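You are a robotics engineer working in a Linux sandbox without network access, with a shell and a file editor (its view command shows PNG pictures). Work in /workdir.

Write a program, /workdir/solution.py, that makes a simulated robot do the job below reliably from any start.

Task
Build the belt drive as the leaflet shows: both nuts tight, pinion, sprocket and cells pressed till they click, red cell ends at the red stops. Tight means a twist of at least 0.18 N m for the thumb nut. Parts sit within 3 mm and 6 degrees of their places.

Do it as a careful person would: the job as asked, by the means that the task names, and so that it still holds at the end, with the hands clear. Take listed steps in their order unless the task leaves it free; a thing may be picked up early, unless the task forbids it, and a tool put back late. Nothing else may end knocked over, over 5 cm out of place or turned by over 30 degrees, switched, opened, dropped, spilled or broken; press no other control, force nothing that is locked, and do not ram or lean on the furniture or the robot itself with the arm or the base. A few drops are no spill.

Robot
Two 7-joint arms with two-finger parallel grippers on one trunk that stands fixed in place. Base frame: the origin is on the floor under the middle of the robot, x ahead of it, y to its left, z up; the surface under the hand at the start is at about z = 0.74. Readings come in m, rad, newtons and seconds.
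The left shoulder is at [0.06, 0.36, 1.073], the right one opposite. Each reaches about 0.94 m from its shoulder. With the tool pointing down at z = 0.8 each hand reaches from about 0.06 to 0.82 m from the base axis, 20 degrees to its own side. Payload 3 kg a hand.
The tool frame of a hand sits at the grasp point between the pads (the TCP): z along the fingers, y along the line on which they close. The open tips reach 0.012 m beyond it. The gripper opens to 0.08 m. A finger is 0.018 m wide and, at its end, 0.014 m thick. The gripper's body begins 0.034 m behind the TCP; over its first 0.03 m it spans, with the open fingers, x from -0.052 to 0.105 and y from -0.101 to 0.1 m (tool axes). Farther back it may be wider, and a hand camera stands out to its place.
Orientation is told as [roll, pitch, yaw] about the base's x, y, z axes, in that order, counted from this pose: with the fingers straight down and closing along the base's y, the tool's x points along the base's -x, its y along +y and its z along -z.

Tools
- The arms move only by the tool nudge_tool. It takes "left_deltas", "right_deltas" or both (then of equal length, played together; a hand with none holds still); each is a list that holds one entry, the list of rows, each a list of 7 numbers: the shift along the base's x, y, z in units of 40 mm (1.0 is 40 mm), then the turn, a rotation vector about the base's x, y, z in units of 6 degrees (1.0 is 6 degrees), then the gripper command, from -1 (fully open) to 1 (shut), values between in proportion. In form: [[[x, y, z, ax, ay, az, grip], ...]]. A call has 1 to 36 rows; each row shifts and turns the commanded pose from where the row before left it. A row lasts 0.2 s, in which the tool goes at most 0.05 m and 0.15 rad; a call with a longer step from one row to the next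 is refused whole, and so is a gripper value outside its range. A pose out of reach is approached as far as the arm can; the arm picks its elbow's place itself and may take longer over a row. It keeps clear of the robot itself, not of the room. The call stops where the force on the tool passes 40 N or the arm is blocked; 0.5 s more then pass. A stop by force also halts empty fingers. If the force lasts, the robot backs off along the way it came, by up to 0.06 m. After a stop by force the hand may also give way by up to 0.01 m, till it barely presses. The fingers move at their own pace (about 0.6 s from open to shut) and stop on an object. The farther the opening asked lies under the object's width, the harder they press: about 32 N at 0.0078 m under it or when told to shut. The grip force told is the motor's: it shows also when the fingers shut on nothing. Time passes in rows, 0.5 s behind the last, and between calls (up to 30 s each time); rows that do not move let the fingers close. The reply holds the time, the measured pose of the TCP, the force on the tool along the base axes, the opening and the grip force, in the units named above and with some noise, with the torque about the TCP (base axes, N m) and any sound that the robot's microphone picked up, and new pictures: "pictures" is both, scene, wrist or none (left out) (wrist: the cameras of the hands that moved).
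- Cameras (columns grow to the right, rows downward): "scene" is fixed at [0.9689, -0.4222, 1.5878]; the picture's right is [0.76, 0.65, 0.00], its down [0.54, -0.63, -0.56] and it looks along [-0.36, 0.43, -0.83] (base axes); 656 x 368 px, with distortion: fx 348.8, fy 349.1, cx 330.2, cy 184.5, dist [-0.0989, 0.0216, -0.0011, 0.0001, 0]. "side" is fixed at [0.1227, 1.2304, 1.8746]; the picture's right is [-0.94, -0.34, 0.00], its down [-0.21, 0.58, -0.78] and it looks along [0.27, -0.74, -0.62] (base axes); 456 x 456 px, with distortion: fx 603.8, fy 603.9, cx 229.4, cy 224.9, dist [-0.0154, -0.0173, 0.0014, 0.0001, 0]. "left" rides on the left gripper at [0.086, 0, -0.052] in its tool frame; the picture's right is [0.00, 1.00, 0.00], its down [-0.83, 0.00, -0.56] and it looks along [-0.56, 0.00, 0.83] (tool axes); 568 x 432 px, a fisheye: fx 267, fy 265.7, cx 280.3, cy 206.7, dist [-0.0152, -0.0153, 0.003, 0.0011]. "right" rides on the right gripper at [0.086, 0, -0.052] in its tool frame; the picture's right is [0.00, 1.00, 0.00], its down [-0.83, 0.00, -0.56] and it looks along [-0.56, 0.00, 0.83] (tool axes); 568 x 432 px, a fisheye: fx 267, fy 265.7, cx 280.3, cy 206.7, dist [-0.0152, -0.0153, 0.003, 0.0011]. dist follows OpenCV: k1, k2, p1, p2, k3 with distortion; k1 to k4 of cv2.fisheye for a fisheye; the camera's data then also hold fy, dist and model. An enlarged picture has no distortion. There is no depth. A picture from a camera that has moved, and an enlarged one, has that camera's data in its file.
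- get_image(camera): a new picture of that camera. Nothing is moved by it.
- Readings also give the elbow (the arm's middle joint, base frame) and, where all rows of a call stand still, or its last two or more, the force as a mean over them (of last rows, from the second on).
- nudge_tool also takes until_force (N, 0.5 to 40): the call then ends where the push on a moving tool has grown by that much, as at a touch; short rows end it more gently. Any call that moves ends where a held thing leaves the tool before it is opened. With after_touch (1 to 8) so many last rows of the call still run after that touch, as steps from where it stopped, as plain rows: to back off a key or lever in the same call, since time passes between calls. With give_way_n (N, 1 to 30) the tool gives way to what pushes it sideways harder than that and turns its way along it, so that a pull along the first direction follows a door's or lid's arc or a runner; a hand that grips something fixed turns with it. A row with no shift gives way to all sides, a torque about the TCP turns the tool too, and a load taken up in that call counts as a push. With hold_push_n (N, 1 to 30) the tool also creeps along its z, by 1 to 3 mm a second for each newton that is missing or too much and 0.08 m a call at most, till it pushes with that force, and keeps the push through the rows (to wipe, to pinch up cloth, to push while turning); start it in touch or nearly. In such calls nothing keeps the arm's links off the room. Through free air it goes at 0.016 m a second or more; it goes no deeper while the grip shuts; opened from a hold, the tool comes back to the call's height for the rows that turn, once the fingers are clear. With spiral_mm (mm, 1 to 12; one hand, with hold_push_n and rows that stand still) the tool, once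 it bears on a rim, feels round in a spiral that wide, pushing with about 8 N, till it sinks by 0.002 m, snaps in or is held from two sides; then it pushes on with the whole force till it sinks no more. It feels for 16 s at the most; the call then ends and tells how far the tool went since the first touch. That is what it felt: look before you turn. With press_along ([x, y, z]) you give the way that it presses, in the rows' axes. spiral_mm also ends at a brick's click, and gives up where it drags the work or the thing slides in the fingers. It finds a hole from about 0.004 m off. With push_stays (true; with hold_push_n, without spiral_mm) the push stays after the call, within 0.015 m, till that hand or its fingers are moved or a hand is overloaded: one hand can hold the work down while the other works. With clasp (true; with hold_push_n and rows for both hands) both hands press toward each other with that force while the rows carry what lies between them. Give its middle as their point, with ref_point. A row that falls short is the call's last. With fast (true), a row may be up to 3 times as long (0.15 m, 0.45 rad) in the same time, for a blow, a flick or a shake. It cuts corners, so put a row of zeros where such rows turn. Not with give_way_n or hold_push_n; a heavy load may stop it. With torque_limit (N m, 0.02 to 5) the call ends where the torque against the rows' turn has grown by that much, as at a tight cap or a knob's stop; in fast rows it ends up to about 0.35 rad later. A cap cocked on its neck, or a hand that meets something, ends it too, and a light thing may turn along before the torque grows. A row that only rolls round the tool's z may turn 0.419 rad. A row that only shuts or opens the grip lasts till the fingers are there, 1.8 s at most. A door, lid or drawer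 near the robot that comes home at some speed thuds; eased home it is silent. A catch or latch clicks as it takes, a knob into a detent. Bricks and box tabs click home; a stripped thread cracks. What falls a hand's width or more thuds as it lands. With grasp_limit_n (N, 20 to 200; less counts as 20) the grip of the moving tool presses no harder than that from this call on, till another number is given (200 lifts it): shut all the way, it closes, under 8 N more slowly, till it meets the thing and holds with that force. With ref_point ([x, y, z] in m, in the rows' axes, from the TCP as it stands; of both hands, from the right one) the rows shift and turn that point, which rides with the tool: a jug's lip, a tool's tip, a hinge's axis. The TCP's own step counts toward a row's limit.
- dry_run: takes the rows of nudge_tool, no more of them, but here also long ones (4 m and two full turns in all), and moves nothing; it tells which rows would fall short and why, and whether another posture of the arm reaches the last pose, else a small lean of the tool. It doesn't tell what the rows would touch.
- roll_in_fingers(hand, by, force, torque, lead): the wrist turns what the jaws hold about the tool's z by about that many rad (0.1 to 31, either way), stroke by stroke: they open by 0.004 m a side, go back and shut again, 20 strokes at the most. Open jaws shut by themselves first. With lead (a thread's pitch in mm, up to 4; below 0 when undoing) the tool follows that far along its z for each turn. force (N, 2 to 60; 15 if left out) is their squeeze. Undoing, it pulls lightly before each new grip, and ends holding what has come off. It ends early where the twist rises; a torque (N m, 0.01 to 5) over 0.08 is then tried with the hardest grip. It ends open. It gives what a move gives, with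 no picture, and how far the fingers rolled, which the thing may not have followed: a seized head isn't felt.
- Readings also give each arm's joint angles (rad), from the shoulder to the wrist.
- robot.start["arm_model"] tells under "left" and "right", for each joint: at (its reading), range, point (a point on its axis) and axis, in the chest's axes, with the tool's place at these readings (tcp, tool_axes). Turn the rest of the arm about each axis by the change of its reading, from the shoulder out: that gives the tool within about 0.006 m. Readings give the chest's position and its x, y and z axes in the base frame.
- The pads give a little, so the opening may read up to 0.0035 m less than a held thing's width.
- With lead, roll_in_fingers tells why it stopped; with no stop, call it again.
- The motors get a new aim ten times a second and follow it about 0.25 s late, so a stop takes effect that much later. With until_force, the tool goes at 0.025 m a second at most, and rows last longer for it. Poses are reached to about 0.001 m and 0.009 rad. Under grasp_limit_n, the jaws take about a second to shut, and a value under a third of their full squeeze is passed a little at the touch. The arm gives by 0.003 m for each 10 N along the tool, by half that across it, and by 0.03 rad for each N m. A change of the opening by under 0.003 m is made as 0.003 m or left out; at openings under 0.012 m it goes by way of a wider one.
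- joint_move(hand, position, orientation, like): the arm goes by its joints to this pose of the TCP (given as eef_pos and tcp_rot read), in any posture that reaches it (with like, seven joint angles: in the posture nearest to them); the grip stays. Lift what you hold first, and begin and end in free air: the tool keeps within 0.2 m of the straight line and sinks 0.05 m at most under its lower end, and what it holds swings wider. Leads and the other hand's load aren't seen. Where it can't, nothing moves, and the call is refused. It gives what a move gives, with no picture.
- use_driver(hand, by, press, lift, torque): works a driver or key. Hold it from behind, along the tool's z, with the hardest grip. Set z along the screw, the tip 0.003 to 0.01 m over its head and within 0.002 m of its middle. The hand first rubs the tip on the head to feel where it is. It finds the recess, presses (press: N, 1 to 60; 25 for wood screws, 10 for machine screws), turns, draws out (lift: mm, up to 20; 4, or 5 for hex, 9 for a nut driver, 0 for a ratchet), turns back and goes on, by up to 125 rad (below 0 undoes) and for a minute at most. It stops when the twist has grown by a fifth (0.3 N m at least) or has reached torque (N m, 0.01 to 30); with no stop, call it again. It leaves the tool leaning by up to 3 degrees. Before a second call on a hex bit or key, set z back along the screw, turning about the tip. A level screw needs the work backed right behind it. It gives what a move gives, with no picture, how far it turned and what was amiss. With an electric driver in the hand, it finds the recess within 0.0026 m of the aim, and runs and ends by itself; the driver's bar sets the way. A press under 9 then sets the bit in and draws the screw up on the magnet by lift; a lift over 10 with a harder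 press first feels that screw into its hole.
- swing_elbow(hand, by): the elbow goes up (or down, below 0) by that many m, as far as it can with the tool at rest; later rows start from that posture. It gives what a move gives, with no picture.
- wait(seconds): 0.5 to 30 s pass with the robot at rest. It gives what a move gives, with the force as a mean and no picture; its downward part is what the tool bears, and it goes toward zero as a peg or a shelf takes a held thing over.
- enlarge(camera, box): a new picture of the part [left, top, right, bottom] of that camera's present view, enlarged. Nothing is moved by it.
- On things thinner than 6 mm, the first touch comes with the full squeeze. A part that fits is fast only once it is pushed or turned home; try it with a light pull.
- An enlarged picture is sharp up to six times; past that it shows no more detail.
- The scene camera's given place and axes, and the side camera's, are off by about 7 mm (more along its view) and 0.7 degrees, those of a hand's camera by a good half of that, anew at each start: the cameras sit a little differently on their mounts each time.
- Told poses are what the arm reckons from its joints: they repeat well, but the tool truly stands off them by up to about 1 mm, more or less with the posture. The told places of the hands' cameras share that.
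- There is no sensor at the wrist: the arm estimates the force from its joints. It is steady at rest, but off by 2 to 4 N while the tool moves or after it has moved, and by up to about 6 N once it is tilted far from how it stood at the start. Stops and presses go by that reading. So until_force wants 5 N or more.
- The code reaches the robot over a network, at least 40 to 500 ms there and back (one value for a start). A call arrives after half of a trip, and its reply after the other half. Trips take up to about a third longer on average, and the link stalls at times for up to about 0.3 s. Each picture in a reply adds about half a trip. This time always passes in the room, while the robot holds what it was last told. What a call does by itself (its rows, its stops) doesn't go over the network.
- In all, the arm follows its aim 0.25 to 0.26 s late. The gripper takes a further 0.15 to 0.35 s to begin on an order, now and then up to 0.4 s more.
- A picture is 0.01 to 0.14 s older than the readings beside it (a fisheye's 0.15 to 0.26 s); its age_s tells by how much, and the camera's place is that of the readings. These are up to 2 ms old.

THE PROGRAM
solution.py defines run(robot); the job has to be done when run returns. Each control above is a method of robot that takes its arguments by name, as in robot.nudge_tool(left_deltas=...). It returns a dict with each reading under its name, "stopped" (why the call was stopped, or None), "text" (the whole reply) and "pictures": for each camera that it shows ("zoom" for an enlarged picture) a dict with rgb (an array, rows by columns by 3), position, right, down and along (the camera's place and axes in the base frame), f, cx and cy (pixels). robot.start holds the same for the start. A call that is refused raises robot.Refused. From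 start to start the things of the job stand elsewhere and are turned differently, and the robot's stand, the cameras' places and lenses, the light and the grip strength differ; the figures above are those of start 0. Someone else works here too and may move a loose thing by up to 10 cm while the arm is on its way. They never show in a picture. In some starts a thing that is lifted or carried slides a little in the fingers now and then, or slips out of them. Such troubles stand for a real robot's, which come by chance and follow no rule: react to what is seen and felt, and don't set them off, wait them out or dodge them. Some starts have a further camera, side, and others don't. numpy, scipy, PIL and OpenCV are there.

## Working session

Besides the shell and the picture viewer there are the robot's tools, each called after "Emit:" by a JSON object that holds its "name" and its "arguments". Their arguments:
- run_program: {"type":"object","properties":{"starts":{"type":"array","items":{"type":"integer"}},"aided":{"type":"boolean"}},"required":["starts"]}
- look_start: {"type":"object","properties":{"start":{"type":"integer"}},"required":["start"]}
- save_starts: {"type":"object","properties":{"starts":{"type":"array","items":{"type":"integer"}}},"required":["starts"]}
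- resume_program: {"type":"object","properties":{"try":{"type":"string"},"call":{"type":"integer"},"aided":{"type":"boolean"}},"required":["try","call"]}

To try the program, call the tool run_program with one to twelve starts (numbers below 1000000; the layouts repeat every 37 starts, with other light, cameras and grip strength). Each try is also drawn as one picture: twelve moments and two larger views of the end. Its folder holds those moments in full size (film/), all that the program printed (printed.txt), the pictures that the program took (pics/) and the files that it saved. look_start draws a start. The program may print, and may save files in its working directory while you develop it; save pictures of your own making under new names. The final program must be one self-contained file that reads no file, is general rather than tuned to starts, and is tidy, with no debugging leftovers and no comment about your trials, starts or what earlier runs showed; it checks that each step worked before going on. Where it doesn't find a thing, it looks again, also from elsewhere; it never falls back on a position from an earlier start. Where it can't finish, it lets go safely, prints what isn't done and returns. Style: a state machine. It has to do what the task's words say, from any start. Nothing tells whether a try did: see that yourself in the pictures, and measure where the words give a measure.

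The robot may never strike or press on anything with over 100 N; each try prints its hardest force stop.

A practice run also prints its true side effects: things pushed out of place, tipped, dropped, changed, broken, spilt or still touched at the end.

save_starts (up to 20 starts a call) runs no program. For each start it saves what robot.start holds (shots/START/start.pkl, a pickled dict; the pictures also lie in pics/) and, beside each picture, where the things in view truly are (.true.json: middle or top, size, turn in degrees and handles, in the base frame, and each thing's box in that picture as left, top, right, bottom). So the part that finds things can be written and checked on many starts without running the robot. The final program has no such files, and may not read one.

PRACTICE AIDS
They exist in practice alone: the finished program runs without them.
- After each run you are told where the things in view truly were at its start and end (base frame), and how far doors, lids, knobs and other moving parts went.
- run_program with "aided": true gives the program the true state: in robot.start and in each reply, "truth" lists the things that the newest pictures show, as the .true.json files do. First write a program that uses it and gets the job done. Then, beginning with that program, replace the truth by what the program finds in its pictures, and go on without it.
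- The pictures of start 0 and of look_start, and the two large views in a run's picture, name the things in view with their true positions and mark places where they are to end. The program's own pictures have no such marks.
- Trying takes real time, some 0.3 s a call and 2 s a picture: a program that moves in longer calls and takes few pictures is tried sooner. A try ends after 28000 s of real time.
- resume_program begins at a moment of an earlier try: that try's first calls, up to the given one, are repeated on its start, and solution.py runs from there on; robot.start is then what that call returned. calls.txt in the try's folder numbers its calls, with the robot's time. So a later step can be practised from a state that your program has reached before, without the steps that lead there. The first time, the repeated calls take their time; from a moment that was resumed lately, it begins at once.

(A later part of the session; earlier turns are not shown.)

Emit:
{"name": "run_program", "arguments": {"starts": [185,187,188,189,191,192,195,196,198,200,201,221], "aided": true}}

```text
start 185: the program ran to its end; ended at 2990 s after 1281 calls; force stops 10, the hardest at 66 N; side effects: none; picture: runs/026_start185/film.png
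truly, at the start (base frame, m): can motor middle [0.558, 0.167, 0.771], turned 162.0 degrees; white bush middle [0.649, 0.286, 0.762], turned 85.0 degrees; white gear middle [0.701, -0.258, 0.757], turned -87.0 degrees; yellow bush middle [0.736, 0.08, 0.766], turned -179.0 degrees; yellow gear middle [0.799, -0.095, 0.757], turned -116.0 degrees; blue bush middle [0.773, 0.218, 0.77], turned -54.0 degrees; blue gear middle [0.518, -0.183, 0.763], turned -2.0 degrees; gear bridge middle [0.78, 0.043, 0.761], turned -90.0 degrees; motor pinion middle [0.595, 0.268, 0.762], turned -90.0 degrees; thumb nut middle [0.696, 0.224, 0.756], turned -13.0 degrees; thumb nut middle [0.769, 0.262, 0.756], turned 117.0 degrees; chain sprocket middle [0.564, -0.275, 0.756], turned -89.0 degrees; cell middle [0.877, -0.18, 0.747], turned 83.0 degrees; cell middle [0.82, -0.283, 0.756], turned 29.0 degrees; drive plate middle [0.658, 0.043, 0.792], turned -90.0 degrees; belt drive work board middle [0.68, 0.043, 0.751], turned -90.0 degrees
truly, at the end (base frame, m): can motor middle [0.597, 0.185, 0.788], turned 78.0 degrees; white bush middle [0.596, 0.153, 0.788], turned 83.0 degrees; white gear middle [0.593, 0.153, 0.808], turned 96.0 degrees; yellow bush middle [0.595, 0.121, 0.791], turned 178.0 degrees; yellow gear middle [0.591, 0.121, 0.815], turned -59.0 degrees; blue bush middle [0.594, 0.085, 0.794], turned -57.0 degrees; blue gear middle [0.588, 0.084, 0.831], turned -18.0 degrees; gear bridge middle [0.59, 0.127, 0.832], turned -91.0 degrees; motor pinion middle [0.594, 0.185, 0.805], turned 155.0 degrees; thumb nut middle [0.586, 0.038, 0.84], turned -42.0 degrees; thumb nut middle [0.59, 0.214, 0.844], turned 82.0 degrees; chain sprocket middle [0.556, -0.331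, 0.756], turned -89.0 degrees; cell middle [0.532, 0.167, 0.775], turned -92.0 degrees; cell middle [0.531, 0.091, 0.773], turned -92.0 degrees; blue t-shirt middle [0.78, -0.462, 0.775], its own corners (two of the hem, then the upper outer ends) [[0.702, -0.468, 0.745], [0.775, -0.46, 0.745], [0.832, -0.563, 0.745], [0.726, -0.386, 0.745]], the middle of its top edge [0.866, -0.487, 0.749], 21% lying open; laundry basket middle [0.779, -0.475, 0.78], turned -90.0 degrees
in 'aim': the left arm was stopped: stopped in row 4 (left hand): the force on the tool passed its limit at 48 N (the readings are from after the stop); the commanded pose is now the measured one.
Trouble in 'aim': the left arm was stopped: stopped in row 4 (left hand): the force on the tool passed its limit at 58 N (the readings are from after the stop); the commanded pose is now the measured one.
Trouble in 'set_down': the left arm was stopped: stopped in row 9 (left hand): the held thing left the tool; the commanded pose is now the measured one.
The thumb nut is not on its seat.
Trouble in 'set_down': the right arm was stopped: stopped in row 6 (right hand): the held thing left the tool; the commanded pose is now the measured one.
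The thumb nut is not on its seat.
Trouble in 'aim': the left arm was stopped: stopped in row 5 (left hand): the held thing left the tool; the commanded pose is now the measured one.
The thumb nut is not on its seat.
Trouble in 'aim': the left arm was stopped: stopped in row 5 (left hand): the force on the tool passed its limit at 40 N (the readings are from after the stop); the commanded pose is now the measured one.
The thumb nut is not on its seat.
Trouble in 'aim': the left arm was stopped: stopped in row 17 (left hand): the held thing left the tool; the commanded pose is now the measured one.
The thumb nut is not on its seat.
Trouble in 'set_down': the left arm was stopped: stopped in row 13 (left hand): the force on the tool passed its limit at 46 N (the readings are from after the stop); the commanded pose is now the measured one.
Trouble in 'set_down': the left arm was stopped: stopped in row 3 (left hand): the force on the tool passed its limit at 40 N (the readings are from after the stop); the commanded pose is now the measured one.
Trouble in 'set_down': the left arm was stopped: stopped in row 4 (left hand): the force on the tool passed its limit at 40 N (the readings are from after the stop); the commanded pose is now the measured one.
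Trouble in 'set_down': the left arm was stopped: stopped in row 3 (left hand): the force on the tool passed its limit at 40 N (the readings are from after the stop); the commanded pose is now the measured one.
Trouble in 'set_down': the left arm was stopped: stopped in row 4 (left hand): the force on the tool passed its limit at 52 N (the readings are from after the stop); the commanded pose is now the measured one.
Not done: tighten the second nut.
Not done: press the sprocket on.

start 187: the program ran to its end; ended at 1511 s after 742 calls; force stops 0; side effects: none; picture: runs/026_start187/film.png
truly, at the start (base frame, m): can motor middle [0.453, 0.095, 0.762], turned 47.0 degrees; white bush middle [0.727, 0.301, 0.762], turned 155.0 degrees; white gear middle [0.514, -0.23, 0.753], turned 7.0 degrees; yellow bush middle [0.742, 0.074, 0.766], turned 50.0 degrees; yellow gear middle [0.819, -0.186, 0.757], turned 119.0 degrees; blue bush middle [0.772, 0.218, 0.77], turned -110.0 degrees; blue gear middle [0.622, -0.241, 0.77], turned 38.0 degrees; gear bridge middle [0.78, -0.007, 0.761], turned -90.0 degrees; motor pinion middle [0.595, 0.218, 0.762], turned -90.0 degrees; thumb nut middle [0.669, 0.171, 0.756], turned -83.0 degrees; thumb nut middle [0.822, 0.19, 0.756], turned 87.0 degrees; chain sprocket middle [0.545, -0.346, 0.756], turned -169.0 degrees; cell middle [0.72, -0.153, 0.756], turned 90.0 degrees; cell middle [0.719, -0.267, 0.756], turned 57.0 degrees; drive plate middle [0.658, -0.007, 0.792], turned -90.0 degrees; belt drive work board middle [0.68, -0.007, 0.751], turned -90.0 degrees
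truly, at the end (base frame, m): can motor middle [0.684, 0.052, 0.774], turned 47.0 degrees; white bush middle [0.684, 0.02, 0.774], turned 155.0 degrees; white gear middle [0.684, 0.019, 0.795], turned 131.0 degrees; yellow bush middle [0.683, -0.012, 0.778], turned 50.0 degrees; yellow gear middle [0.684, -0.012, 0.803], turned 154.0 degrees; blue bush middle [0.684, -0.048, 0.782], turned -110.0 degrees; blue gear middle [0.684, -0.048, 0.82], turned 30.0 degrees; gear bridge middle [0.684, -0.006, 0.819], turned -90.0 degrees; motor pinion middle [0.684, 0.052, 0.791], turned -127.0 degrees; thumb nut middle [0.684, 0.081, 0.829], turned -82.0 degrees; thumb nut middle [0.684, -0.095, 0.829], turned 62.0 degrees; chain sprocket middle [0.684, -0.048, 0.835], turned -169.0 degrees; cell middle [0.618, 0.032, 0.771], turned -90.0 degrees; cell middle [0.618, -0.044, 0.771], turned -90.0 degrees; blue t-shirt middle [0.783, -0.487, 0.775], its own corners (two of the hem, then the upper outer ends) [[0.705, -0.494, 0.745], [0.777, -0.484, 0.745], [0.834, -0.588, 0.745], [0.729, -0.411, 0.745]], the middle of its top edge [0.868, -0.511, 0.749], 20% lying open; laundry basket middle [0.78, -0.5, 0.78], turned -90.0 degrees
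The thumb nut is no longer where it was.
TW 2 0.18 [-81.0] fingers rolled: 0.017 | stopped: the twist at the wrist rose to the torque asked for
TW 2 0.4 [-82.0] fingers rolled: 2.007
TW0 [[-81.0]]

start 188: the program ran to its end; ended at 1706 s after 720 calls; force stops 0; side effects: none; picture: runs/026_start188/film.png
truly, at the start (base frame, m): can motor middle [0.482, -0.075, 0.762], turned 168.0 degrees; white bush middle [0.771, 0.277, 0.762], turned -173.0 degrees; white gear middle [0.83, -0.274, 0.756], turned -12.0 degrees; yellow bush middle [0.815, 0.027, 0.766], turned -33.0 degrees; yellow gear middle [0.696, -0.212, 0.757], turned 25.0 degrees; blue bush middle [0.783, 0.186, 0.77], turned 51.0 degrees; blue gear middle [0.555, -0.225, 0.766], turned 76.0 degrees; gear bridge middle [0.78, -0.007, 0.761], turned -90.0 degrees; motor pinion middle [0.595, 0.218, 0.762], turned -90.0 degrees; thumb nut middle [0.824, 0.161, 0.756], turned 22.0 degrees; thumb nut middle [0.689, 0.203, 0.756], turned 139.0 degrees; chain sprocket middle [0.557, -0.318, 0.756], turned -68.0 degrees; cell middle [0.831, -0.217, 0.754], turned 180.0 degrees; cell middle [0.714, -0.331, 0.756], turned -68.0 degrees; drive plate middle [0.658, -0.007, 0.792], turned -90.0 degrees; belt drive work board middle [0.68, -0.007, 0.751], turned -90.0 degrees
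truly, at the end (base frame, m): can motor middle [0.684, 0.052, 0.774], turned 93.0 degrees; white bush middle [0.684, 0.02, 0.774], turned -175.0 degrees; white gear middle [0.684, 0.02, 0.795], turned 118.0 degrees; yellow bush middle [0.684, -0.012, 0.778], turned -34.0 degrees; yellow gear middle [0.684, -0.012, 0.803], turned 40.0 degrees; blue bush middle [0.683, -0.048, 0.782], turned 50.0 degrees; blue gear middle [0.683, -0.048, 0.82], turned 95.0 degrees; gear bridge middle [0.683, -0.005, 0.819], turned -90.0 degrees; motor pinion middle [0.684, 0.052, 0.791], turned -32.0 degrees; thumb nut middle [0.684, -0.094, 0.829], turned -10.0 degrees; thumb nut middle [0.683, 0.082, 0.829], turned 106.0 degrees; chain sprocket middle [0.683, -0.048, 0.835], turned -16.0 degrees; cell middle [0.618, -0.044, 0.771], turned -90.0 degrees; cell middle [0.617, 0.032, 0.771], turned -90.0 degrees; blue t-shirt middle [0.783, -0.487, 0.775], its own corners (two of the hem, then the upper outer ends) [[0.705, -0.494, 0.745], [0.777, -0.484, 0.745], [0.834, -0.588, 0.745], [0.729, -0.411, 0.745]], the middle of its top edge [0.868, -0.511, 0.749], 20% lying open; laundry basket middle [0.78, -0.5, 0.78], turned -90.0 degrees
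The cell is no longer where it was.
TW 2 0.18 [106.0] fingers rolled: 0.0 | stopped: the twist at the wrist rose to the torque asked for
TW 2 0.4 [106.0] fingers rolled: 0.017 | stopped: the twist at the wrist rose to the torque asked for
TW0 [[107.0]]

start 189: the program ran to its end; ended at 1537 s after 766 calls; force stops 0; side effects: none; picture: runs/026_start189/film.png
truly, at the start (base frame, m): can motor middle [0.561, 0.094, 0.771], turned -48.0 degrees; white bush middle [0.703, 0.312, 0.762], turned 151.0 degrees; white gear middle [0.831, -0.225, 0.755], turned 129.0 degrees; yellow bush middle [0.745, 0.157, 0.766], turned -9.0 degrees; yellow gear middle [0.816, -0.106, 0.757], turned 103.0 degrees; blue bush middle [0.843, 0.149, 0.761], turned -51.0 degrees; blue gear middle [0.539, -0.117, 0.766], turned 90.0 degrees; gear bridge middle [0.78, 0.043, 0.761], turned -90.0 degrees; motor pinion middle [0.595, 0.268, 0.762], turned -90.0 degrees; thumb nut middle [0.819, 0.209, 0.756], turned 177.0 degrees; thumb nut middle [0.742, 0.251, 0.756], turned 178.0 degrees; chain sprocket middle [0.569, -0.223, 0.756], turned -173.0 degrees; cell middle [0.699, -0.113, 0.756], turned -59.0 degrees; cell middle [0.758, -0.287, 0.756], turned -174.0 degrees; drive plate middle [0.658, 0.043, 0.792], turned -90.0 degrees; belt drive work board middle [0.68, 0.043, 0.751], turned -90.0 degrees
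truly, at the end (base frame, m): can motor middle [0.684, 0.101, 0.774], turned -49.0 degrees; white bush middle [0.684, 0.069, 0.774], turned 152.0 degrees; white gear middle [0.684, 0.069, 0.795], turned -92.0 degrees; yellow bush middle [0.684, 0.037, 0.778], turned -8.0 degrees; yellow gear middle [0.684, 0.037, 0.803], turned 148.0 degrees; blue bush middle [0.684, 0.001, 0.782], turned -51.0 degrees; blue gear middle [0.684, 0.001, 0.82], turned -1.0 degrees; gear bridge middle [0.683, 0.043, 0.819], turned -90.0 degrees; motor pinion middle [0.684, 0.101, 0.791], turned -94.0 degrees; thumb nut middle [0.684, -0.045, 0.829], turned 148.0 degrees; thumb nut middle [0.684, 0.131, 0.829], turned 150.0 degrees; chain sprocket middle [0.684, 0.001, 0.835], turned 165.0 degrees; cell middle [0.618, 0.005, 0.771], turned -90.0 degrees; cell middle [0.618, 0.081, 0.771], turned -91.0 degrees; blue t-shirt middle [0.782, -0.437, 0.775], its own corners (two of the hem, then the upper outer ends) [[0.705, -0.444, 0.745], [0.777, -0.435, 0.745], [0.833, -0.538, 0.745], [0.728, -0.362, 0.745]], the middle of its top edge [0.868, -0.461, 0.749], 20% lying open; laundry basket middle [0.78, -0.45, 0.78], turned -90.0 degrees
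TW 2 0.18 [151.0] fingers rolled: 0.035 | stopped: the twist at the wrist rose to the torque asked for
TW 2 0.4 [150.0] fingers rolled: 0.035 | stopped: the twist at the wrist rose to the torque asked for
TW0 [[150.0]]

start 191: the program ran to its end; ended at 1741 s after 789 calls; force stops 0; side effects: none; picture: runs/026_start191/film.png
truly, at the start (base frame, m): can motor middle [0.516, 0.159, 0.762], turned -88.0 degrees; white bush middle [0.577, 0.349, 0.753], turned -41.0 degrees; white gear middle [0.803, -0.248, 0.757], turned -100.0 degrees; yellow bush middle [0.823, -0.01, 0.766], turned -102.0 degrees; yellow gear middle [0.68, -0.177, 0.765], turned -90.0 degrees; blue bush middle [0.692, 0.134, 0.77], turned 36.0 degrees; blue gear middle [0.595, -0.177, 0.774], turned -90.0 degrees; gear bridge middle [0.78, -0.007, 0.761], turned -90.0 degrees; motor pinion middle [0.595, 0.218, 0.762], turned -90.0 degrees; thumb nut middle [0.702, 0.176, 0.756], turned 102.0 degrees; thumb nut middle [0.805, 0.194, 0.756], turned -64.0 degrees; chain sprocket middle [0.526, -0.27, 0.754], turned -24.0 degrees; cell middle [0.691, -0.226, 0.756], turned 5.0 degrees; cell middle [0.725, -0.305, 0.756], turned -90.0 degrees; drive plate middle [0.658, -0.007, 0.792], turned -90.0 degrees; belt drive work board middle [0.68, -0.007, 0.751], turned -90.0 degrees
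truly, at the end (base frame, m): can motor middle [0.684, 0.051, 0.774], turned -29.0 degrees; white bush middle [0.684, 0.019, 0.774], turned -41.0 degrees; white gear middle [0.683, 0.018, 0.795], turned -92.0 degrees; yellow bush middle [0.684, -0.014, 0.778], turned 3.0 degrees; yellow gear middle [0.684, -0.013, 0.803], turned -89.0 degrees; blue bush middle [0.683, -0.049, 0.782], turned 36.0 degrees; blue gear middle [0.683, -0.049, 0.82], turned -77.0 degrees; gear bridge middle [0.684, -0.008, 0.819], turned -90.0 degrees; motor pinion middle [0.684, 0.051, 0.791], turned -143.0 degrees; thumb nut middle [0.684, 0.081, 0.829], turned 74.0 degrees; thumb nut middle [0.683, -0.095, 0.829], turned -91.0 degrees; chain sprocket middle [0.683, -0.049, 0.835], turned 31.0 degrees; cell middle [0.618, 0.031, 0.771], turned -90.0 degrees; cell middle [0.617, -0.045, 0.771], turned -90.0 degrees; blue t-shirt middle [0.782, -0.487, 0.775], its own corners (two of the hem, then the upper outer ends) [[0.705, -0.494, 0.745], [0.777, -0.485, 0.745], [0.833, -0.588, 0.745], [0.728, -0.412, 0.745]], the middle of its top edge [0.868, -0.511, 0.749], 20% lying open; laundry basket middle [0.78, -0.5, 0.78], turned -90.0 degrees
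TW 2 0.18 [75.0] fingers rolled: 0.017 | stopped: the twist at the wrist rose to the torque asked for
TW 2 0.4 [74.0] fingers rolled: 2.007
TW0 [[75.0]]

start 192: the program ran to its end; ended at 1585 s after 747 calls; force stops 0; side effects: none; picture: runs/026_start192/film.png
truly, at the start (base frame, m): can motor middle [0.466, -0.072, 0.762], turned 145.0 degrees; white bush middle [0.541, 0.213, 0.762], turned -12.0 degrees; white gear middle [0.71, -0.288, 0.757], turned -178.0 degrees; yellow bush middle [0.739, -0.001, 0.766], turned 114.0 degrees; yellow gear middle [0.832, -0.174, 0.755], turned 180.0 degrees; blue bush middle [0.764, 0.073, 0.77], turned -50.0 degrees; blue gear middle [0.618, -0.254, 0.77], turned 2.0 degrees; gear bridge middle [0.78, -0.057, 0.761], turned -90.0 degrees; motor pinion middle [0.595, 0.168, 0.762], turned -90.0 degrees; thumb nut middle [0.811, 0.094, 0.756], turned 101.0 degrees; thumb nut middle [0.771, 0.168, 0.756], turned 150.0 degrees; chain sprocket middle [0.582, -0.374, 0.756], turned -19.0 degrees; cell middle [0.793, -0.259, 0.756], turned 86.0 degrees; cell middle [0.706, -0.35, 0.756], turned -10.0 degrees; drive plate middle [0.658, -0.057, 0.792], turned -90.0 degrees; belt drive work board middle [0.68, -0.057, 0.751], turned -90.0 degrees
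truly, at the end (base frame, m): can motor middle [0.683, 0.001, 0.774], turned 140.0 degrees; white bush middle [0.683, -0.031, 0.774], turned -22.0 degrees; white gear middle [0.683, -0.031, 0.795], turned -131.0 degrees; yellow bush middle [0.684, -0.062, 0.778], turned 113.0 degrees; yellow gear middle [0.684, -0.062, 0.803], turned -59.0 degrees; blue bush middle [0.684, -0.099, 0.782], turned -50.0 degrees; blue gear middle [0.684, -0.099, 0.82], turned 27.0 degrees; gear bridge middle [0.684, -0.056, 0.819], turned -90.0 degrees; motor pinion middle [0.683, 0.001, 0.791], turned -158.0 degrees; thumb nut middle [0.684, -0.145, 0.829], turned -17.0 degrees; thumb nut middle [0.683, 0.031, 0.829], turned 120.0 degrees; chain sprocket middle [0.684, -0.099, 0.835], turned -19.0 degrees; cell middle [0.618, -0.095, 0.771], turned -90.0 degrees; cell middle [0.617, -0.019, 0.771], turned -90.0 degrees; blue t-shirt middle [0.783, -0.537, 0.775], its own corners (two of the hem, then the upper outer ends) [[0.705, -0.544, 0.745], [0.777, -0.534, 0.745], [0.834, -0.638, 0.745], [0.729, -0.461, 0.745]], the middle of its top edge [0.868, -0.561, 0.749], 20% lying open; laundry basket middle [0.78, -0.55, 0.78], turned -90.0 degrees
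TW 2 0.18 [122.0] fingers rolled: 0.017 | stopped: the twist at the wrist rose to the torque asked for
TW 2 0.4 [120.0] fingers rolled: 2.007
TW0 [[122.0]]

start 195: the program ran to its end; ended at 1517 s after 786 calls; force stops 0; side effects: none; picture: runs/026_start195/film.png
truly, at the start (base frame, m): can motor middle [0.489, 0.119, 0.762], turned -6.0 degrees; white bush middle [0.611, 0.25, 0.762], turned 115.0 degrees; white gear middle [0.68, -0.312, 0.765], turned -90.0 degrees; yellow bush middle [0.665, 0.079, 0.766], turned -102.0 degrees; yellow gear middle [0.68, -0.227, 0.765], turned -90.0 degrees; blue bush middle [0.794, 0.158, 0.77], turned -58.0 degrees; blue gear middle [0.542, -0.221, 0.766], turned 123.0 degrees; gear bridge middle [0.78, -0.057, 0.761], turned -90.0 degrees; motor pinion middle [0.595, 0.168, 0.762], turned -90.0 degrees; thumb nut middle [0.776, 0.104, 0.756], turned -100.0 degrees; thumb nut middle [0.84, 0.101, 0.747], turned 144.0 degrees; chain sprocket middle [0.579, -0.352, 0.756], turned -45.0 degrees; cell middle [0.798, -0.276, 0.756], turned -38.0 degrees; cell middle [0.667, -0.37, 0.756], turned 20.0 degrees; drive plate middle [0.658, -0.057, 0.792], turned -90.0 degrees; belt drive work board middle [0.68, -0.057, 0.751], turned -90.0 degrees
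truly, at the end (base frame, m): can motor middle [0.684, 0.001, 0.774], turned -104.0 degrees; white bush middle [0.684, -0.031, 0.774], turned 112.0 degrees; white gear middle [0.684, -0.031, 0.795], turned -10.0 degrees; yellow bush middle [0.684, -0.063, 0.778], turned -101.0 degrees; yellow gear middle [0.683, -0.063, 0.803], turned -88.0 degrees; blue bush middle [0.683, -0.099, 0.782], turned -58.0 degrees; blue gear middle [0.683, -0.099, 0.82], turned 63.0 degrees; gear bridge middle [0.683, -0.057, 0.819], turned -90.0 degrees; motor pinion middle [0.684, 0.001, 0.791], turned -173.0 degrees; thumb nut middle [0.683, 0.031, 0.829], turned -130.0 degrees; thumb nut middle [0.684, -0.145, 0.829], turned -65.0 degrees; chain sprocket middle [0.683, -0.099, 0.835], turned -45.0 degrees; cell middle [0.617, -0.095, 0.771], turned -90.0 degrees; cell middle [0.617, -0.019, 0.771], turned -91.0 degrees; blue t-shirt middle [0.782, -0.537, 0.775], its own corners (two of the hem, then the upper outer ends) [[0.705, -0.544, 0.745], [0.777, -0.535, 0.745], [0.833, -0.638, 0.745], [0.728, -0.462, 0.745]], the middle of its top edge [0.868, -0.561, 0.749], 20% lying open; laundry basket middle [0.78, -0.55, 0.78], turned -90.0 degrees
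Trouble in 'insert': the white gear does not go on.
The thumb nut is no longer where it was.
TW 2 0.18 [-130.0] fingers rolled: 0.0 | stopped: the twist at the wrist rose to the torque asked for
TW 2 0.4 [-130.0] fingers rolled: 0.384 | stopped: the twist at the wrist rose to the torque asked for
TW0 [[-130.0]]

start 196: the program ran to its end; ended at 1564 s after 779 calls; force stops 0; side effects: none; picture: runs/026_start196/film.png
truly, at the start (base frame, m): can motor middle [0.445, 0.042, 0.762], turned -15.0 degrees; white bush middle [0.749, 0.351, 0.762], turned 34.0 degrees; white gear middle [0.657, -0.191, 0.761], turned -96.0 degrees; yellow bush middle [0.683, 0.229, 0.766], turned -40.0 degrees; yellow gear middle [0.64, -0.118, 0.757], turned -29.0 degrees; blue bush middle [0.74, 0.133, 0.77], turned -105.0 degrees; blue gear middle [0.526, -0.183, 0.764], turned -83.0 degrees; gear bridge middle [0.78, 0.043, 0.761], turned -90.0 degrees; motor pinion middle [0.595, 0.268, 0.762], turned -90.0 degrees; thumb nut middle [0.73, 0.208, 0.756], turned -90.0 degrees; thumb nut middle [0.716, 0.265, 0.756], turned -15.0 degrees; chain sprocket middle [0.581, -0.284, 0.756], turned 180.0 degrees; cell middle [0.853, -0.11, 0.747], turned -69.0 degrees; cell middle [0.804, -0.257, 0.756], turned -113.0 degrees; blue t-shirt middle [0.782, -0.437, 0.775], its own corners (two of the hem, then the upper outer ends) [[0.705, -0.444, 0.745], [0.777, -0.435, 0.745], [0.833, -0.538, 0.745], [0.728, -0.362, 0.745]], the middle of its top edge [0.868, -0.461, 0.749], 20% lying open; laundry basket middle [0.78, -0.45, 0.78], turned -90.0 degrees
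truly, at the end (base frame, m): can motor middle [0.685, 0.102, 0.774], turned -84.0 degrees; white gear middle [0.684, 0.07, 0.795], turned -178.0 degrees; yellow bush middle [0.684, 0.038, 0.778], turned -41.0 degrees; yellow gear middle [0.684, 0.038, 0.803], turned 5.0 degrees; blue bush middle [0.684, 0.002, 0.782], turned -104.0 degrees; blue gear middle [0.684, 0.002, 0.82], turned 10.0 degrees; gear bridge middle [0.684, 0.043, 0.819], turned -90.0 degrees; motor pinion middle [0.684, 0.102, 0.792], turned -128.0 degrees; thumb nut middle [0.684, -0.044, 0.829], turned -109.0 degrees; thumb nut middle [0.685, 0.132, 0.829], turned -39.0 degrees; chain sprocket middle [0.684, 0.002, 0.835], turned -174.0 degrees; cell middle [0.618, 0.082, 0.771], turned -90.0 degrees; cell middle [0.618, 0.006, 0.771], turned -90.0 degrees; blue t-shirt middle [0.782, -0.437, 0.775], its own corners (two of the hem, then the upper outer ends) [[0.705, -0.444, 0.745], [0.777, -0.435, 0.745], [0.833, -0.538, 0.745], [0.728, -0.362, 0.745]], the middle of its top edge [0.868, -0.461, 0.749], 20% lying open; laundry basket middle [0.78, -0.45, 0.78], turned -90.0 degrees
The thumb nut is no longer where it was.
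TW 2 0.18 [-38.0] fingers rolled: 0.0 | stopped: the twist at the wrist rose to the torque asked for
TW 2 0.4 [-39.0] fingers rolled: 2.007
TW0 [[-38.0]]

start 198: the program ran to its end; ended at 1999 s after 769 calls; force stops 0; side effects: none; picture: runs/026_start198/film.png
truly, at the start (base frame, m): can motor middle [0.564, 0.078, 0.771], turned 133.0 degrees; white bush middle [0.519, 0.336, 0.753], turned 89.0 degrees; white gear middle [0.683, -0.263, 0.757], turned 82.0 degrees; yellow bush middle [0.835, 0.128, 0.757], turned -150.0 degrees; yellow gear middle [0.674, -0.101, 0.762], turned -177.0 degrees; blue bush middle [0.845, 0.227, 0.761], turned -109.0 degrees; blue gear middle [0.582, -0.157, 0.77], turned -58.0 degrees; gear bridge middle [0.78, 0.043, 0.761], turned -90.0 degrees; motor pinion middle [0.595, 0.268, 0.762], turned -90.0 degrees; thumb nut middle [0.751, 0.211, 0.756], turned 28.0 degrees; thumb nut middle [0.816, 0.272, 0.756], turned -96.0 degrees; chain sprocket middle [0.579, -0.259, 0.756], turned -87.0 degrees; cell middle [0.84, -0.128, 0.747], turned 89.0 degrees; cell middle [0.817, -0.234, 0.756], turned -106.0 degrees; drive plate middle [0.658, 0.043, 0.792], turned -90.0 degrees; belt drive work board middle [0.68, 0.043, 0.751], turned -90.0 degrees
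truly, at the end (base frame, m): can motor middle [0.683, 0.1, 0.774], turned 79.0 degrees; white bush middle [0.683, 0.068, 0.774], turned 89.0 degrees; white gear middle [0.683, 0.068, 0.795], turned -172.0 degrees; yellow bush middle [0.684, 0.036, 0.778], turned -150.0 degrees; yellow gear middle [0.684, 0.036, 0.803], turned 115.0 degrees; blue bush middle [0.683, 0.001, 0.782], turned -109.0 degrees; blue gear middle [0.683, 0.0, 0.82], turned -136.0 degrees; gear bridge middle [0.683, 0.043, 0.819], turned -91.0 degrees; motor pinion middle [0.683, 0.1, 0.791], turned 134.0 degrees; thumb nut middle [0.683, -0.046, 0.829], turned 2.0 degrees; thumb nut middle [0.684, 0.13, 0.829], turned -125.0 degrees; chain sprocket middle [0.683, 0.0, 0.835], turned -86.0 degrees; cell middle [0.618, 0.08, 0.771], turned -90.0 degrees; cell middle [0.617, 0.005, 0.771], turned -90.0 degrees; blue t-shirt middle [0.782, -0.437, 0.775], its own corners (two of the hem, then the upper outer ends) [[0.705, -0.444, 0.745], [0.777, -0.435, 0.745], [0.833, -0.538, 0.745], [0.728, -0.362, 0.745]], the middle of its top edge [0.868, -0.461, 0.749], 20% lying open; laundry basket middle [0.78, -0.45, 0.78], turned -90.0 degrees
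TW 2 0.18 [-124.0] fingers rolled: 0.262 | stopped: the twist at the wrist rose to the torque asked for
TW 2 0.4 [-125.0] fingers rolled: 2.007
TW0 [[-124.0]]

start 200: the program ran to its end; ended at 1583 s after 808 calls; force stops 0; side effects: none; picture: runs/026_start200/film.png
truly, at the start (base frame, m): can motor middle [0.5, 0.18, 0.754], turned 92.0 degrees; white bush middle [0.659, 0.327, 0.762], turned 109.0 degrees; white gear middle [0.692, -0.313, 0.757], turned 12.0 degrees; yellow bush middle [0.795, 0.215, 0.766], turned -63.0 degrees; yellow gear middle [0.805, -0.18, 0.757], turned -1.0 degrees; blue bush middle [0.738, 0.183, 0.77], turned -52.0 degrees; blue gear middle [0.803, -0.26, 0.766], turned 178.0 degrees; gear bridge middle [0.78, -0.007, 0.761], turned -90.0 degrees; motor pinion middle [0.595, 0.218, 0.762], turned -90.0 degrees; thumb nut middle [0.699, 0.129, 0.756], turned -88.0 degrees; thumb nut middle [0.773, 0.176, 0.756], turned -180.0 degrees; chain sprocket middle [0.531, -0.268, 0.755], turned 28.0 degrees; cell middle [0.665, -0.204, 0.756], turned -27.0 degrees; cell middle [0.764, -0.345, 0.756], turned -16.0 degrees; drive plate middle [0.658, -0.007, 0.792], turned -90.0 degrees; belt drive work board middle [0.68, -0.007, 0.751], turned -90.0 degrees
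truly, at the end (base frame, m): can motor middle [0.684, 0.052, 0.774], turned 149.0 degrees; white gear middle [0.684, 0.019, 0.795], turned 12.0 degrees; yellow bush middle [0.684, -0.013, 0.778], turned -63.0 degrees; yellow gear middle [0.684, -0.012, 0.803], turned -2.0 degrees; blue bush middle [0.684, -0.048, 0.782], turned -52.0 degrees; blue gear middle [0.684, -0.048, 0.82], turned 175.0 degrees; gear bridge middle [0.684, -0.006, 0.819], turned -90.0 degrees; motor pinion middle [0.684, 0.052, 0.791], turned -92.0 degrees; thumb nut middle [0.683, -0.094, 0.829], turned -141.0 degrees; thumb nut middle [0.685, 0.082, 0.829], turned 157.0 degrees; chain sprocket middle [0.684, -0.048, 0.835], turned 65.0 degrees; cell middle [0.618, -0.044, 0.771], turned -91.0 degrees; cell middle [0.618, 0.032, 0.771], turned -91.0 degrees; blue t-shirt middle [0.783, -0.487, 0.775], its own corners (two of the hem, then the upper outer ends) [[0.705, -0.494, 0.745], [0.777, -0.484, 0.745], [0.834, -0.588, 0.745], [0.729, -0.411, 0.745]], the middle of its top edge [0.868, -0.511, 0.749], 20% lying open; laundry basket middle [0.78, -0.5, 0.78], turned -90.0 degrees
The cell is no longer where it was.
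TW 2 0.18 [157.0] fingers rolled: 0.035 | stopped: the twist at the wrist rose to the torque asked for
TW 2 0.4 [157.0] fingers rolled: 2.007
TW0 [[157.0]]

start 201: the program ran to its end; ended at 1766 s after 750 calls; force stops 0; side effects: none; picture: runs/026_start201/film.png
truly, at the start (base frame, m): can motor middle [0.562, 0.014, 0.771], turned 155.0 degrees; white bush middle [0.732, 0.312, 0.762], turned -19.0 degrees; white gear middle [0.538, -0.161, 0.757], turned 158.0 degrees; yellow bush middle [0.843, 0.012, 0.746], turned -100.0 degrees; yellow gear middle [0.653, -0.113, 0.761], turned 149.0 degrees; blue bush middle [0.817, 0.198, 0.77], turned -177.0 degrees; blue gear middle [0.662, -0.282, 0.766], turned 177.0 degrees; gear bridge middle [0.78, 0.043, 0.761], turned -90.0 degrees; motor pinion middle [0.595, 0.268, 0.762], turned -90.0 degrees; thumb nut middle [0.796, 0.235, 0.756], turned -100.0 degrees; thumb nut middle [0.702, 0.256, 0.756], turned 20.0 degrees; chain sprocket middle [0.556, -0.247, 0.756], turned -151.0 degrees; cell middle [0.83, -0.119, 0.754], turned 22.0 degrees; cell middle [0.793, -0.279, 0.756], turned -92.0 degrees; blue t-shirt middle [0.783, -0.437, 0.775], its own corners (two of the hem, then the upper outer ends) [[0.705, -0.444, 0.745], [0.777, -0.434, 0.745], [0.834, -0.538, 0.745], [0.729, -0.361, 0.745]], the middle of its top edge [0.868, -0.461, 0.749], 20% lying open; laundry basket middle [0.78, -0.45, 0.78], turned -90.0 degrees
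truly, at the end (base frame, m): can motor middle [0.684, 0.101, 0.774], turned -139.0 degrees; white bush middle [0.684, 0.069, 0.774], turned -20.0 degrees; white gear middle [0.684, 0.069, 0.795], turned -157.0 degrees; yellow bush middle [0.683, 0.037, 0.778], turned 72.0 degrees; yellow gear middle [0.683, 0.038, 0.803], turned -124.0 degrees; blue bush middle [0.683, 0.002, 0.782], turned -176.0 degrees; blue gear middle [0.683, 0.002, 0.82], turned -86.0 degrees; gear bridge middle [0.684, 0.044, 0.819], turned -91.0 degrees; motor pinion middle [0.684, 0.101, 0.791], turned 150.0 degrees; thumb nut middle [0.684, 0.131, 0.829], turned -130.0 degrees; thumb nut middle [0.683, -0.045, 0.829], turned -8.0 degrees; chain sprocket middle [0.683, 0.002, 0.835], turned 163.0 degrees; cell middle [0.618, 0.082, 0.771], turned -91.0 degrees; cell middle [0.617, 0.006, 0.771], turned -91.0 degrees; blue t-shirt middle [0.783, -0.437, 0.775], its own corners (two of the hem, then the upper outer ends) [[0.705, -0.444, 0.745], [0.777, -0.434, 0.745], [0.834, -0.538, 0.745], [0.729, -0.361, 0.745]], the middle of its top edge [0.868, -0.461, 0.749], 20% lying open; laundry basket middle [0.78, -0.45, 0.78], turned -90.0 degrees
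TW 2 0.18 [-129.0] fingers rolled: 0.0 | stopped: the twist at the wrist rose to the torque asked for
TW 2 0.4 [-130.0] fingers rolled: 2.007
TW0 [[-129.0]]

start 221: the program ran to its end; ended at 1545 s after 818 calls; force stops 0; side effects: none; picture: runs/026_start221/film.png
truly, at the start (base frame, m): can motor middle [0.498, 0.256, 0.754], turned 90.0 degrees; white bush middle [0.619, 0.305, 0.762], turned 136.0 degrees; white gear middle [0.679, -0.27, 0.757], turned -31.0 degrees; yellow bush middle [0.821, 0.186, 0.766], turned -4.0 degrees; yellow gear middle [0.632, -0.128, 0.757], turned 166.0 degrees; blue bush middle [0.76, 0.267, 0.77], turned 154.0 degrees; blue gear middle [0.556, -0.115, 0.766], turned 85.0 degrees; gear bridge middle [0.78, 0.043, 0.761], turned -90.0 degrees; motor pinion middle [0.595, 0.268, 0.762], turned -90.0 degrees; thumb nut middle [0.772, 0.176, 0.756], turned 117.0 degrees; thumb nut middle [0.698, 0.272, 0.756], turned 145.0 degrees; chain sprocket middle [0.556, -0.246, 0.756], turned -25.0 degrees; cell middle [0.782, -0.142, 0.756], turned -78.0 degrees; cell middle [0.774, -0.251, 0.756], turned -95.0 degrees; drive plate middle [0.658, 0.043, 0.792], turned -90.0 degrees; belt drive work board middle [0.68, 0.043, 0.751], turned -90.0 degrees
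truly, at the end (base frame, m): can motor middle [0.684, 0.1, 0.774], turned 148.0 degrees; white bush middle [0.684, 0.068, 0.774], turned 135.0 degrees; white gear middle [0.683, 0.068, 0.795], turned 59.0 degrees; yellow bush middle [0.684, 0.037, 0.778], turned -5.0 degrees; yellow gear middle [0.684, 0.037, 0.803], turned 163.0 degrees; blue bush middle [0.683, 0.001, 0.782], turned 153.0 degrees; blue gear middle [0.683, 0.001, 0.82], turned 108.0 degrees; gear bridge middle [0.683, 0.043, 0.819], turned -90.0 degrees; motor pinion middle [0.684, 0.1, 0.791], turned 134.0 degrees; thumb nut middle [0.683, -0.046, 0.829], turned 147.0 degrees; thumb nut middle [0.684, 0.13, 0.829], turned 117.0 degrees; chain sprocket middle [0.683, 0.001, 0.835], turned 0.0 degrees; cell middle [0.617, 0.081, 0.771], turned -90.0 degrees; cell middle [0.617, 0.005, 0.771], turned -90.0 degrees; blue t-shirt middle [0.783, -0.437, 0.775], its own corners (two of the hem, then the upper outer ends) [[0.705, -0.444, 0.745], [0.777, -0.434, 0.745], [0.834, -0.538, 0.745], [0.729, -0.361, 0.745]], the middle of its top edge [0.868, -0.461, 0.749], 20% lying open; laundry basket middle [0.78, -0.45, 0.78], turned -90.0 degrees
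Trouble in 'aim': the thumb nut has left the fingers.
The thumb nut is no longer where it was.
TW 2 0.18 [117.0] fingers rolled: 0.314 | stopped: the twist at the wrist rose to the torque asked for
TW 2 0.4 [117.0] fingers rolled: 2.007
TW0 [[117.0]]
```

```bash
cd /workdir; ls; ls runs | tail -15; wc -l src/*; cat runs/026_start185/spy.txt | tail -150
```

```text
dev
pics
runs
shots
solution.py
src
start0
024_start21
025_start149
025_start8
026_start185
026_start187
026_start188
026_start189
026_start191
026_start192
026_start195
026_start196
026_start198
026_start200
026_start201
026_start221
    20 src/00_head.py
   185 src/10_geometry.py
   204 src/20_kit.py
   144 src/30_camera.py
    91 src/40_fit.py
   154 src/45_search.py
   216 src/50_arm.py
    53 src/53_relief.py
   222 src/55_bench.py
   297 src/60_plan.py
   108 src/65_pilot.py
   397 src/70_job.py
  2091 total
[863] look_near_by t2061
      missing ['thumb nut']
[869] choose_part t2069
[869] search_for_part t2069
[869] verify t2069
      seated? 0.04 (1.0,1.1,-0.6) rot(0.0,0.0,-0.0)
The thumb nut is not on its seat.
[876] search_for_part t2085
[876] look_all_over t2085
      straighten left (-0.1,0.3,-0.1,1.8,0.0,1.0,-0.2)
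      missing ['thumb nut']
[906] choose_part t2148
[906] search_for_part t2148
[906] look_on_top t2148
      on top: missing []
[920] choose_part t2188
      plan right cost 0.0 lean 0 skew 0 tilt 3 st 557
[920] inspect t2188
      seen thumb nut 0.87 at (-56.7,-32.8,79.1) tilt 0.0 moved (-0.7,0.7,0.1)
      plan right cost 0.0 lean 0 skew 0 tilt 0 st 567
[926] pick_up t2202
      touch, off by (-0.3,-0.6,-12.0)
[936] aim t2219
      in hand 0.72 (1.4,-0.0,0.3) rot(1.8,11.9,-0.2)
[950] set_down t2237
Trouble in 'set_down': the right arm was stopped: stopped in row 6 (right hand): the held thing left the tool; the commanded pose is now the measured one.
[951] recover t2240
[953] search_for_part t2244
[953] look_near_by t2244
      missing ['thumb nut']
[959] choose_part t2254
[959] search_for_part t2254
[959] verify t2254
      seated? 0.04 (1.3,0.3,-0.2) rot(0.0,0.0,-0.0)
The thumb nut is not on its seat.
[966] search_for_part t2273
[966] look_all_over t2273
      missing ['thumb nut']
[996] choose_part t2338
[996] search_for_part t2338
[996] look_on_top t2338
      on top: missing []
[1010] choose_part t2376
      plan left cost 1.0 lean 0 skew 0 tilt 1 st 571
[1010] inspect t2376
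      seen thumb nut 0.88 at (4.2,43.2,76.9) tilt 0.0 moved (0.5,0.1,0.6)
      plan left cost 0.0 lean 0 skew 0 tilt 0 st 574
[1017] pick_up t2400
      touch, off by (0.3,0.4,-11.2)
[1027] aim t2418
Trouble in 'aim': the left arm was stopped: stopped in row 5 (left hand): the held thing left the tool; the commanded pose is now the measured one.
[1028] recover t2420
[1030] search_for_part t2423
[1030] look_near_by t2423
      missing ['thumb nut']
[1036] choose_part t2434
[1036] search_for_part t2434
[1036] verify t2434
      seated? 0.04 (0.7,1.3,-1.2) rot(0.0,0.0,-0.0)
The thumb nut is not on its seat.
[1043] search_for_part t2453
[1043] look_all_over t2453
      missing ['thumb nut']
[1072] choose_part t2513
[1072] search_for_part t2513
[1072] look_on_top t2513
      on top: missing []
[1086] choose_part t2552
      plan left cost 1.0 lean 0 skew 0 tilt 2 st 582
[1086] inspect t2552
      seen thumb nut 0.91 at (12.9,31.6,77.3) tilt 0.0 moved (-0.5,0.8,1.4)
      plan left cost 0.0 lean 0 skew 0 tilt 0 st 587
[1093] pick_up t2574
      touch, off by (-0.5,0.3,-11.0)
[1103] aim t2591
Trouble in 'aim': the left arm was stopped: stopped in row 5 (left hand): the force on the tool passed its limit at 40 N (the readings are from after the stop); the commanded pose is now the measured one.
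[1104] recover t2593
[1106] search_for_part t2596
[1106] look_near_by t2596
      missing ['thumb nut']
[1112] choose_part t2605
[1112] search_for_part t2605
[1112] verify t2605
      seated? 0.04 (0.9,1.0,-0.1) rot(0.0,0.0,-0.0)
The thumb nut is not on its seat.
[1119] search_for_part t2622
[1119] look_all_over t2622
      straighten left (-0.1,0.3,-0.1,1.8,0.0,1.0,-0.2)
      missing ['thumb nut']
[1149] choose_part t2684
[1149] search_for_part t2684
[1149] look_on_top t2684
      on top: missing []
[1163] choose_part t2725
      plan left cost 1.1 lean 0 skew 0 tilt 7 st 618
[1163] inspect t2725
      seen thumb nut 0.92 at (13.9,22.0,72.7) tilt 7.6 moved (0.6,0.5,3.4)
      plan left cost 0.1 lean 0 skew 0 tilt 8 st 621
[1170] pick_up t2750
      touch, off by (-0.4,-0.2,-10.9)
[1178] aim t2765
Trouble in 'aim': the left arm was stopped: stopped in row 17 (left hand): the held thing left the tool; the commanded pose is now the measured one.
[1179] recover t2769
[1181] search_for_part t2773
[1181] look_near_by t2773
      missing ['thumb nut']
[1187] choose_part t2782
[1187] search_for_part t2782
[1187] verify t2782
      seated? 0.04 (0.8,1.4,-1.4) rot(0.0,0.0,-0.0)
The thumb nut is not on its seat.
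[1194] search_for_part t2800
[1194] look_all_over t2800
      straighten left (-0.1,0.3,-0.1,1.8,0.0,1.0,-0.2)
      missing ['thumb nut']
[1224] choose_part t2863
[1224] search_for_part t2863
[1224] look_on_top t2863
      on top: missing []
[1238] choose_part t2903
      plan left cost 1.0 lean 0 skew 0 tilt 0 st 596
[1238] inspect t2903
      seen thumb nut 0.90 at (23.4,29.2,77.0) tilt 0.0 moved (0.2,0.2,1.0)
      plan left cost 0.0 lean 0 skew 0 tilt 0 st 597
[1245] pick_up t2928
      touch, off by (0.3,-0.1,-11.3)
[1254] aim t2943
      in hand 0.70 (0.7,0.1,1.2) rot(1.4,13.3,-0.2)
[1267] set_down t2959
Trouble in 'set_down': the left arm was stopped: stopped in row 13 (left hand): the force on the tool passed its limit at 46 N (the readings are from after the stop); the commanded pose is now the measured one.
[1268] recover t2964
[1269] aim t2966
[1269] set_down t2966
Trouble in 'set_down': the left arm was stopped: stopped in row 3 (left hand): the force on the tool passed its limit at 40 N (the readings are from after the stop); the commanded pose is now the measured one.
[1270] recover t2967
[1271] set_down t2969
Trouble in 'set_down': the left arm was stopped: stopped in row 4 (left hand): the force on the tool passed its limit at 40 N (the readings are from after the stop); the commanded pose is now the measured one.
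[1272] recover t2971
[1273] aim t2973
[1273] set_down t2973
Trouble in 'set_down': the left arm was stopped: stopped in row 3 (left hand): the force on the tool passed its limit at 40 N (the readings are from after the stop); the commanded pose is now the measured one.
[1274] recover t2975
[1275] aim t2977
[1275] set_down t2977
Trouble in 'set_down': the left arm was stopped: stopped in row 4 (left hand): the force on the tool passed its limit at 52 N (the readings are from after the stop); the commanded pose is now the measured one.
[1276] finish t2978
Not done: tighten the second nut.
Not done: press the sprocket on.
[1276] set_down t2978
      touch, off by (-0.3,-0.2,109.4)
```

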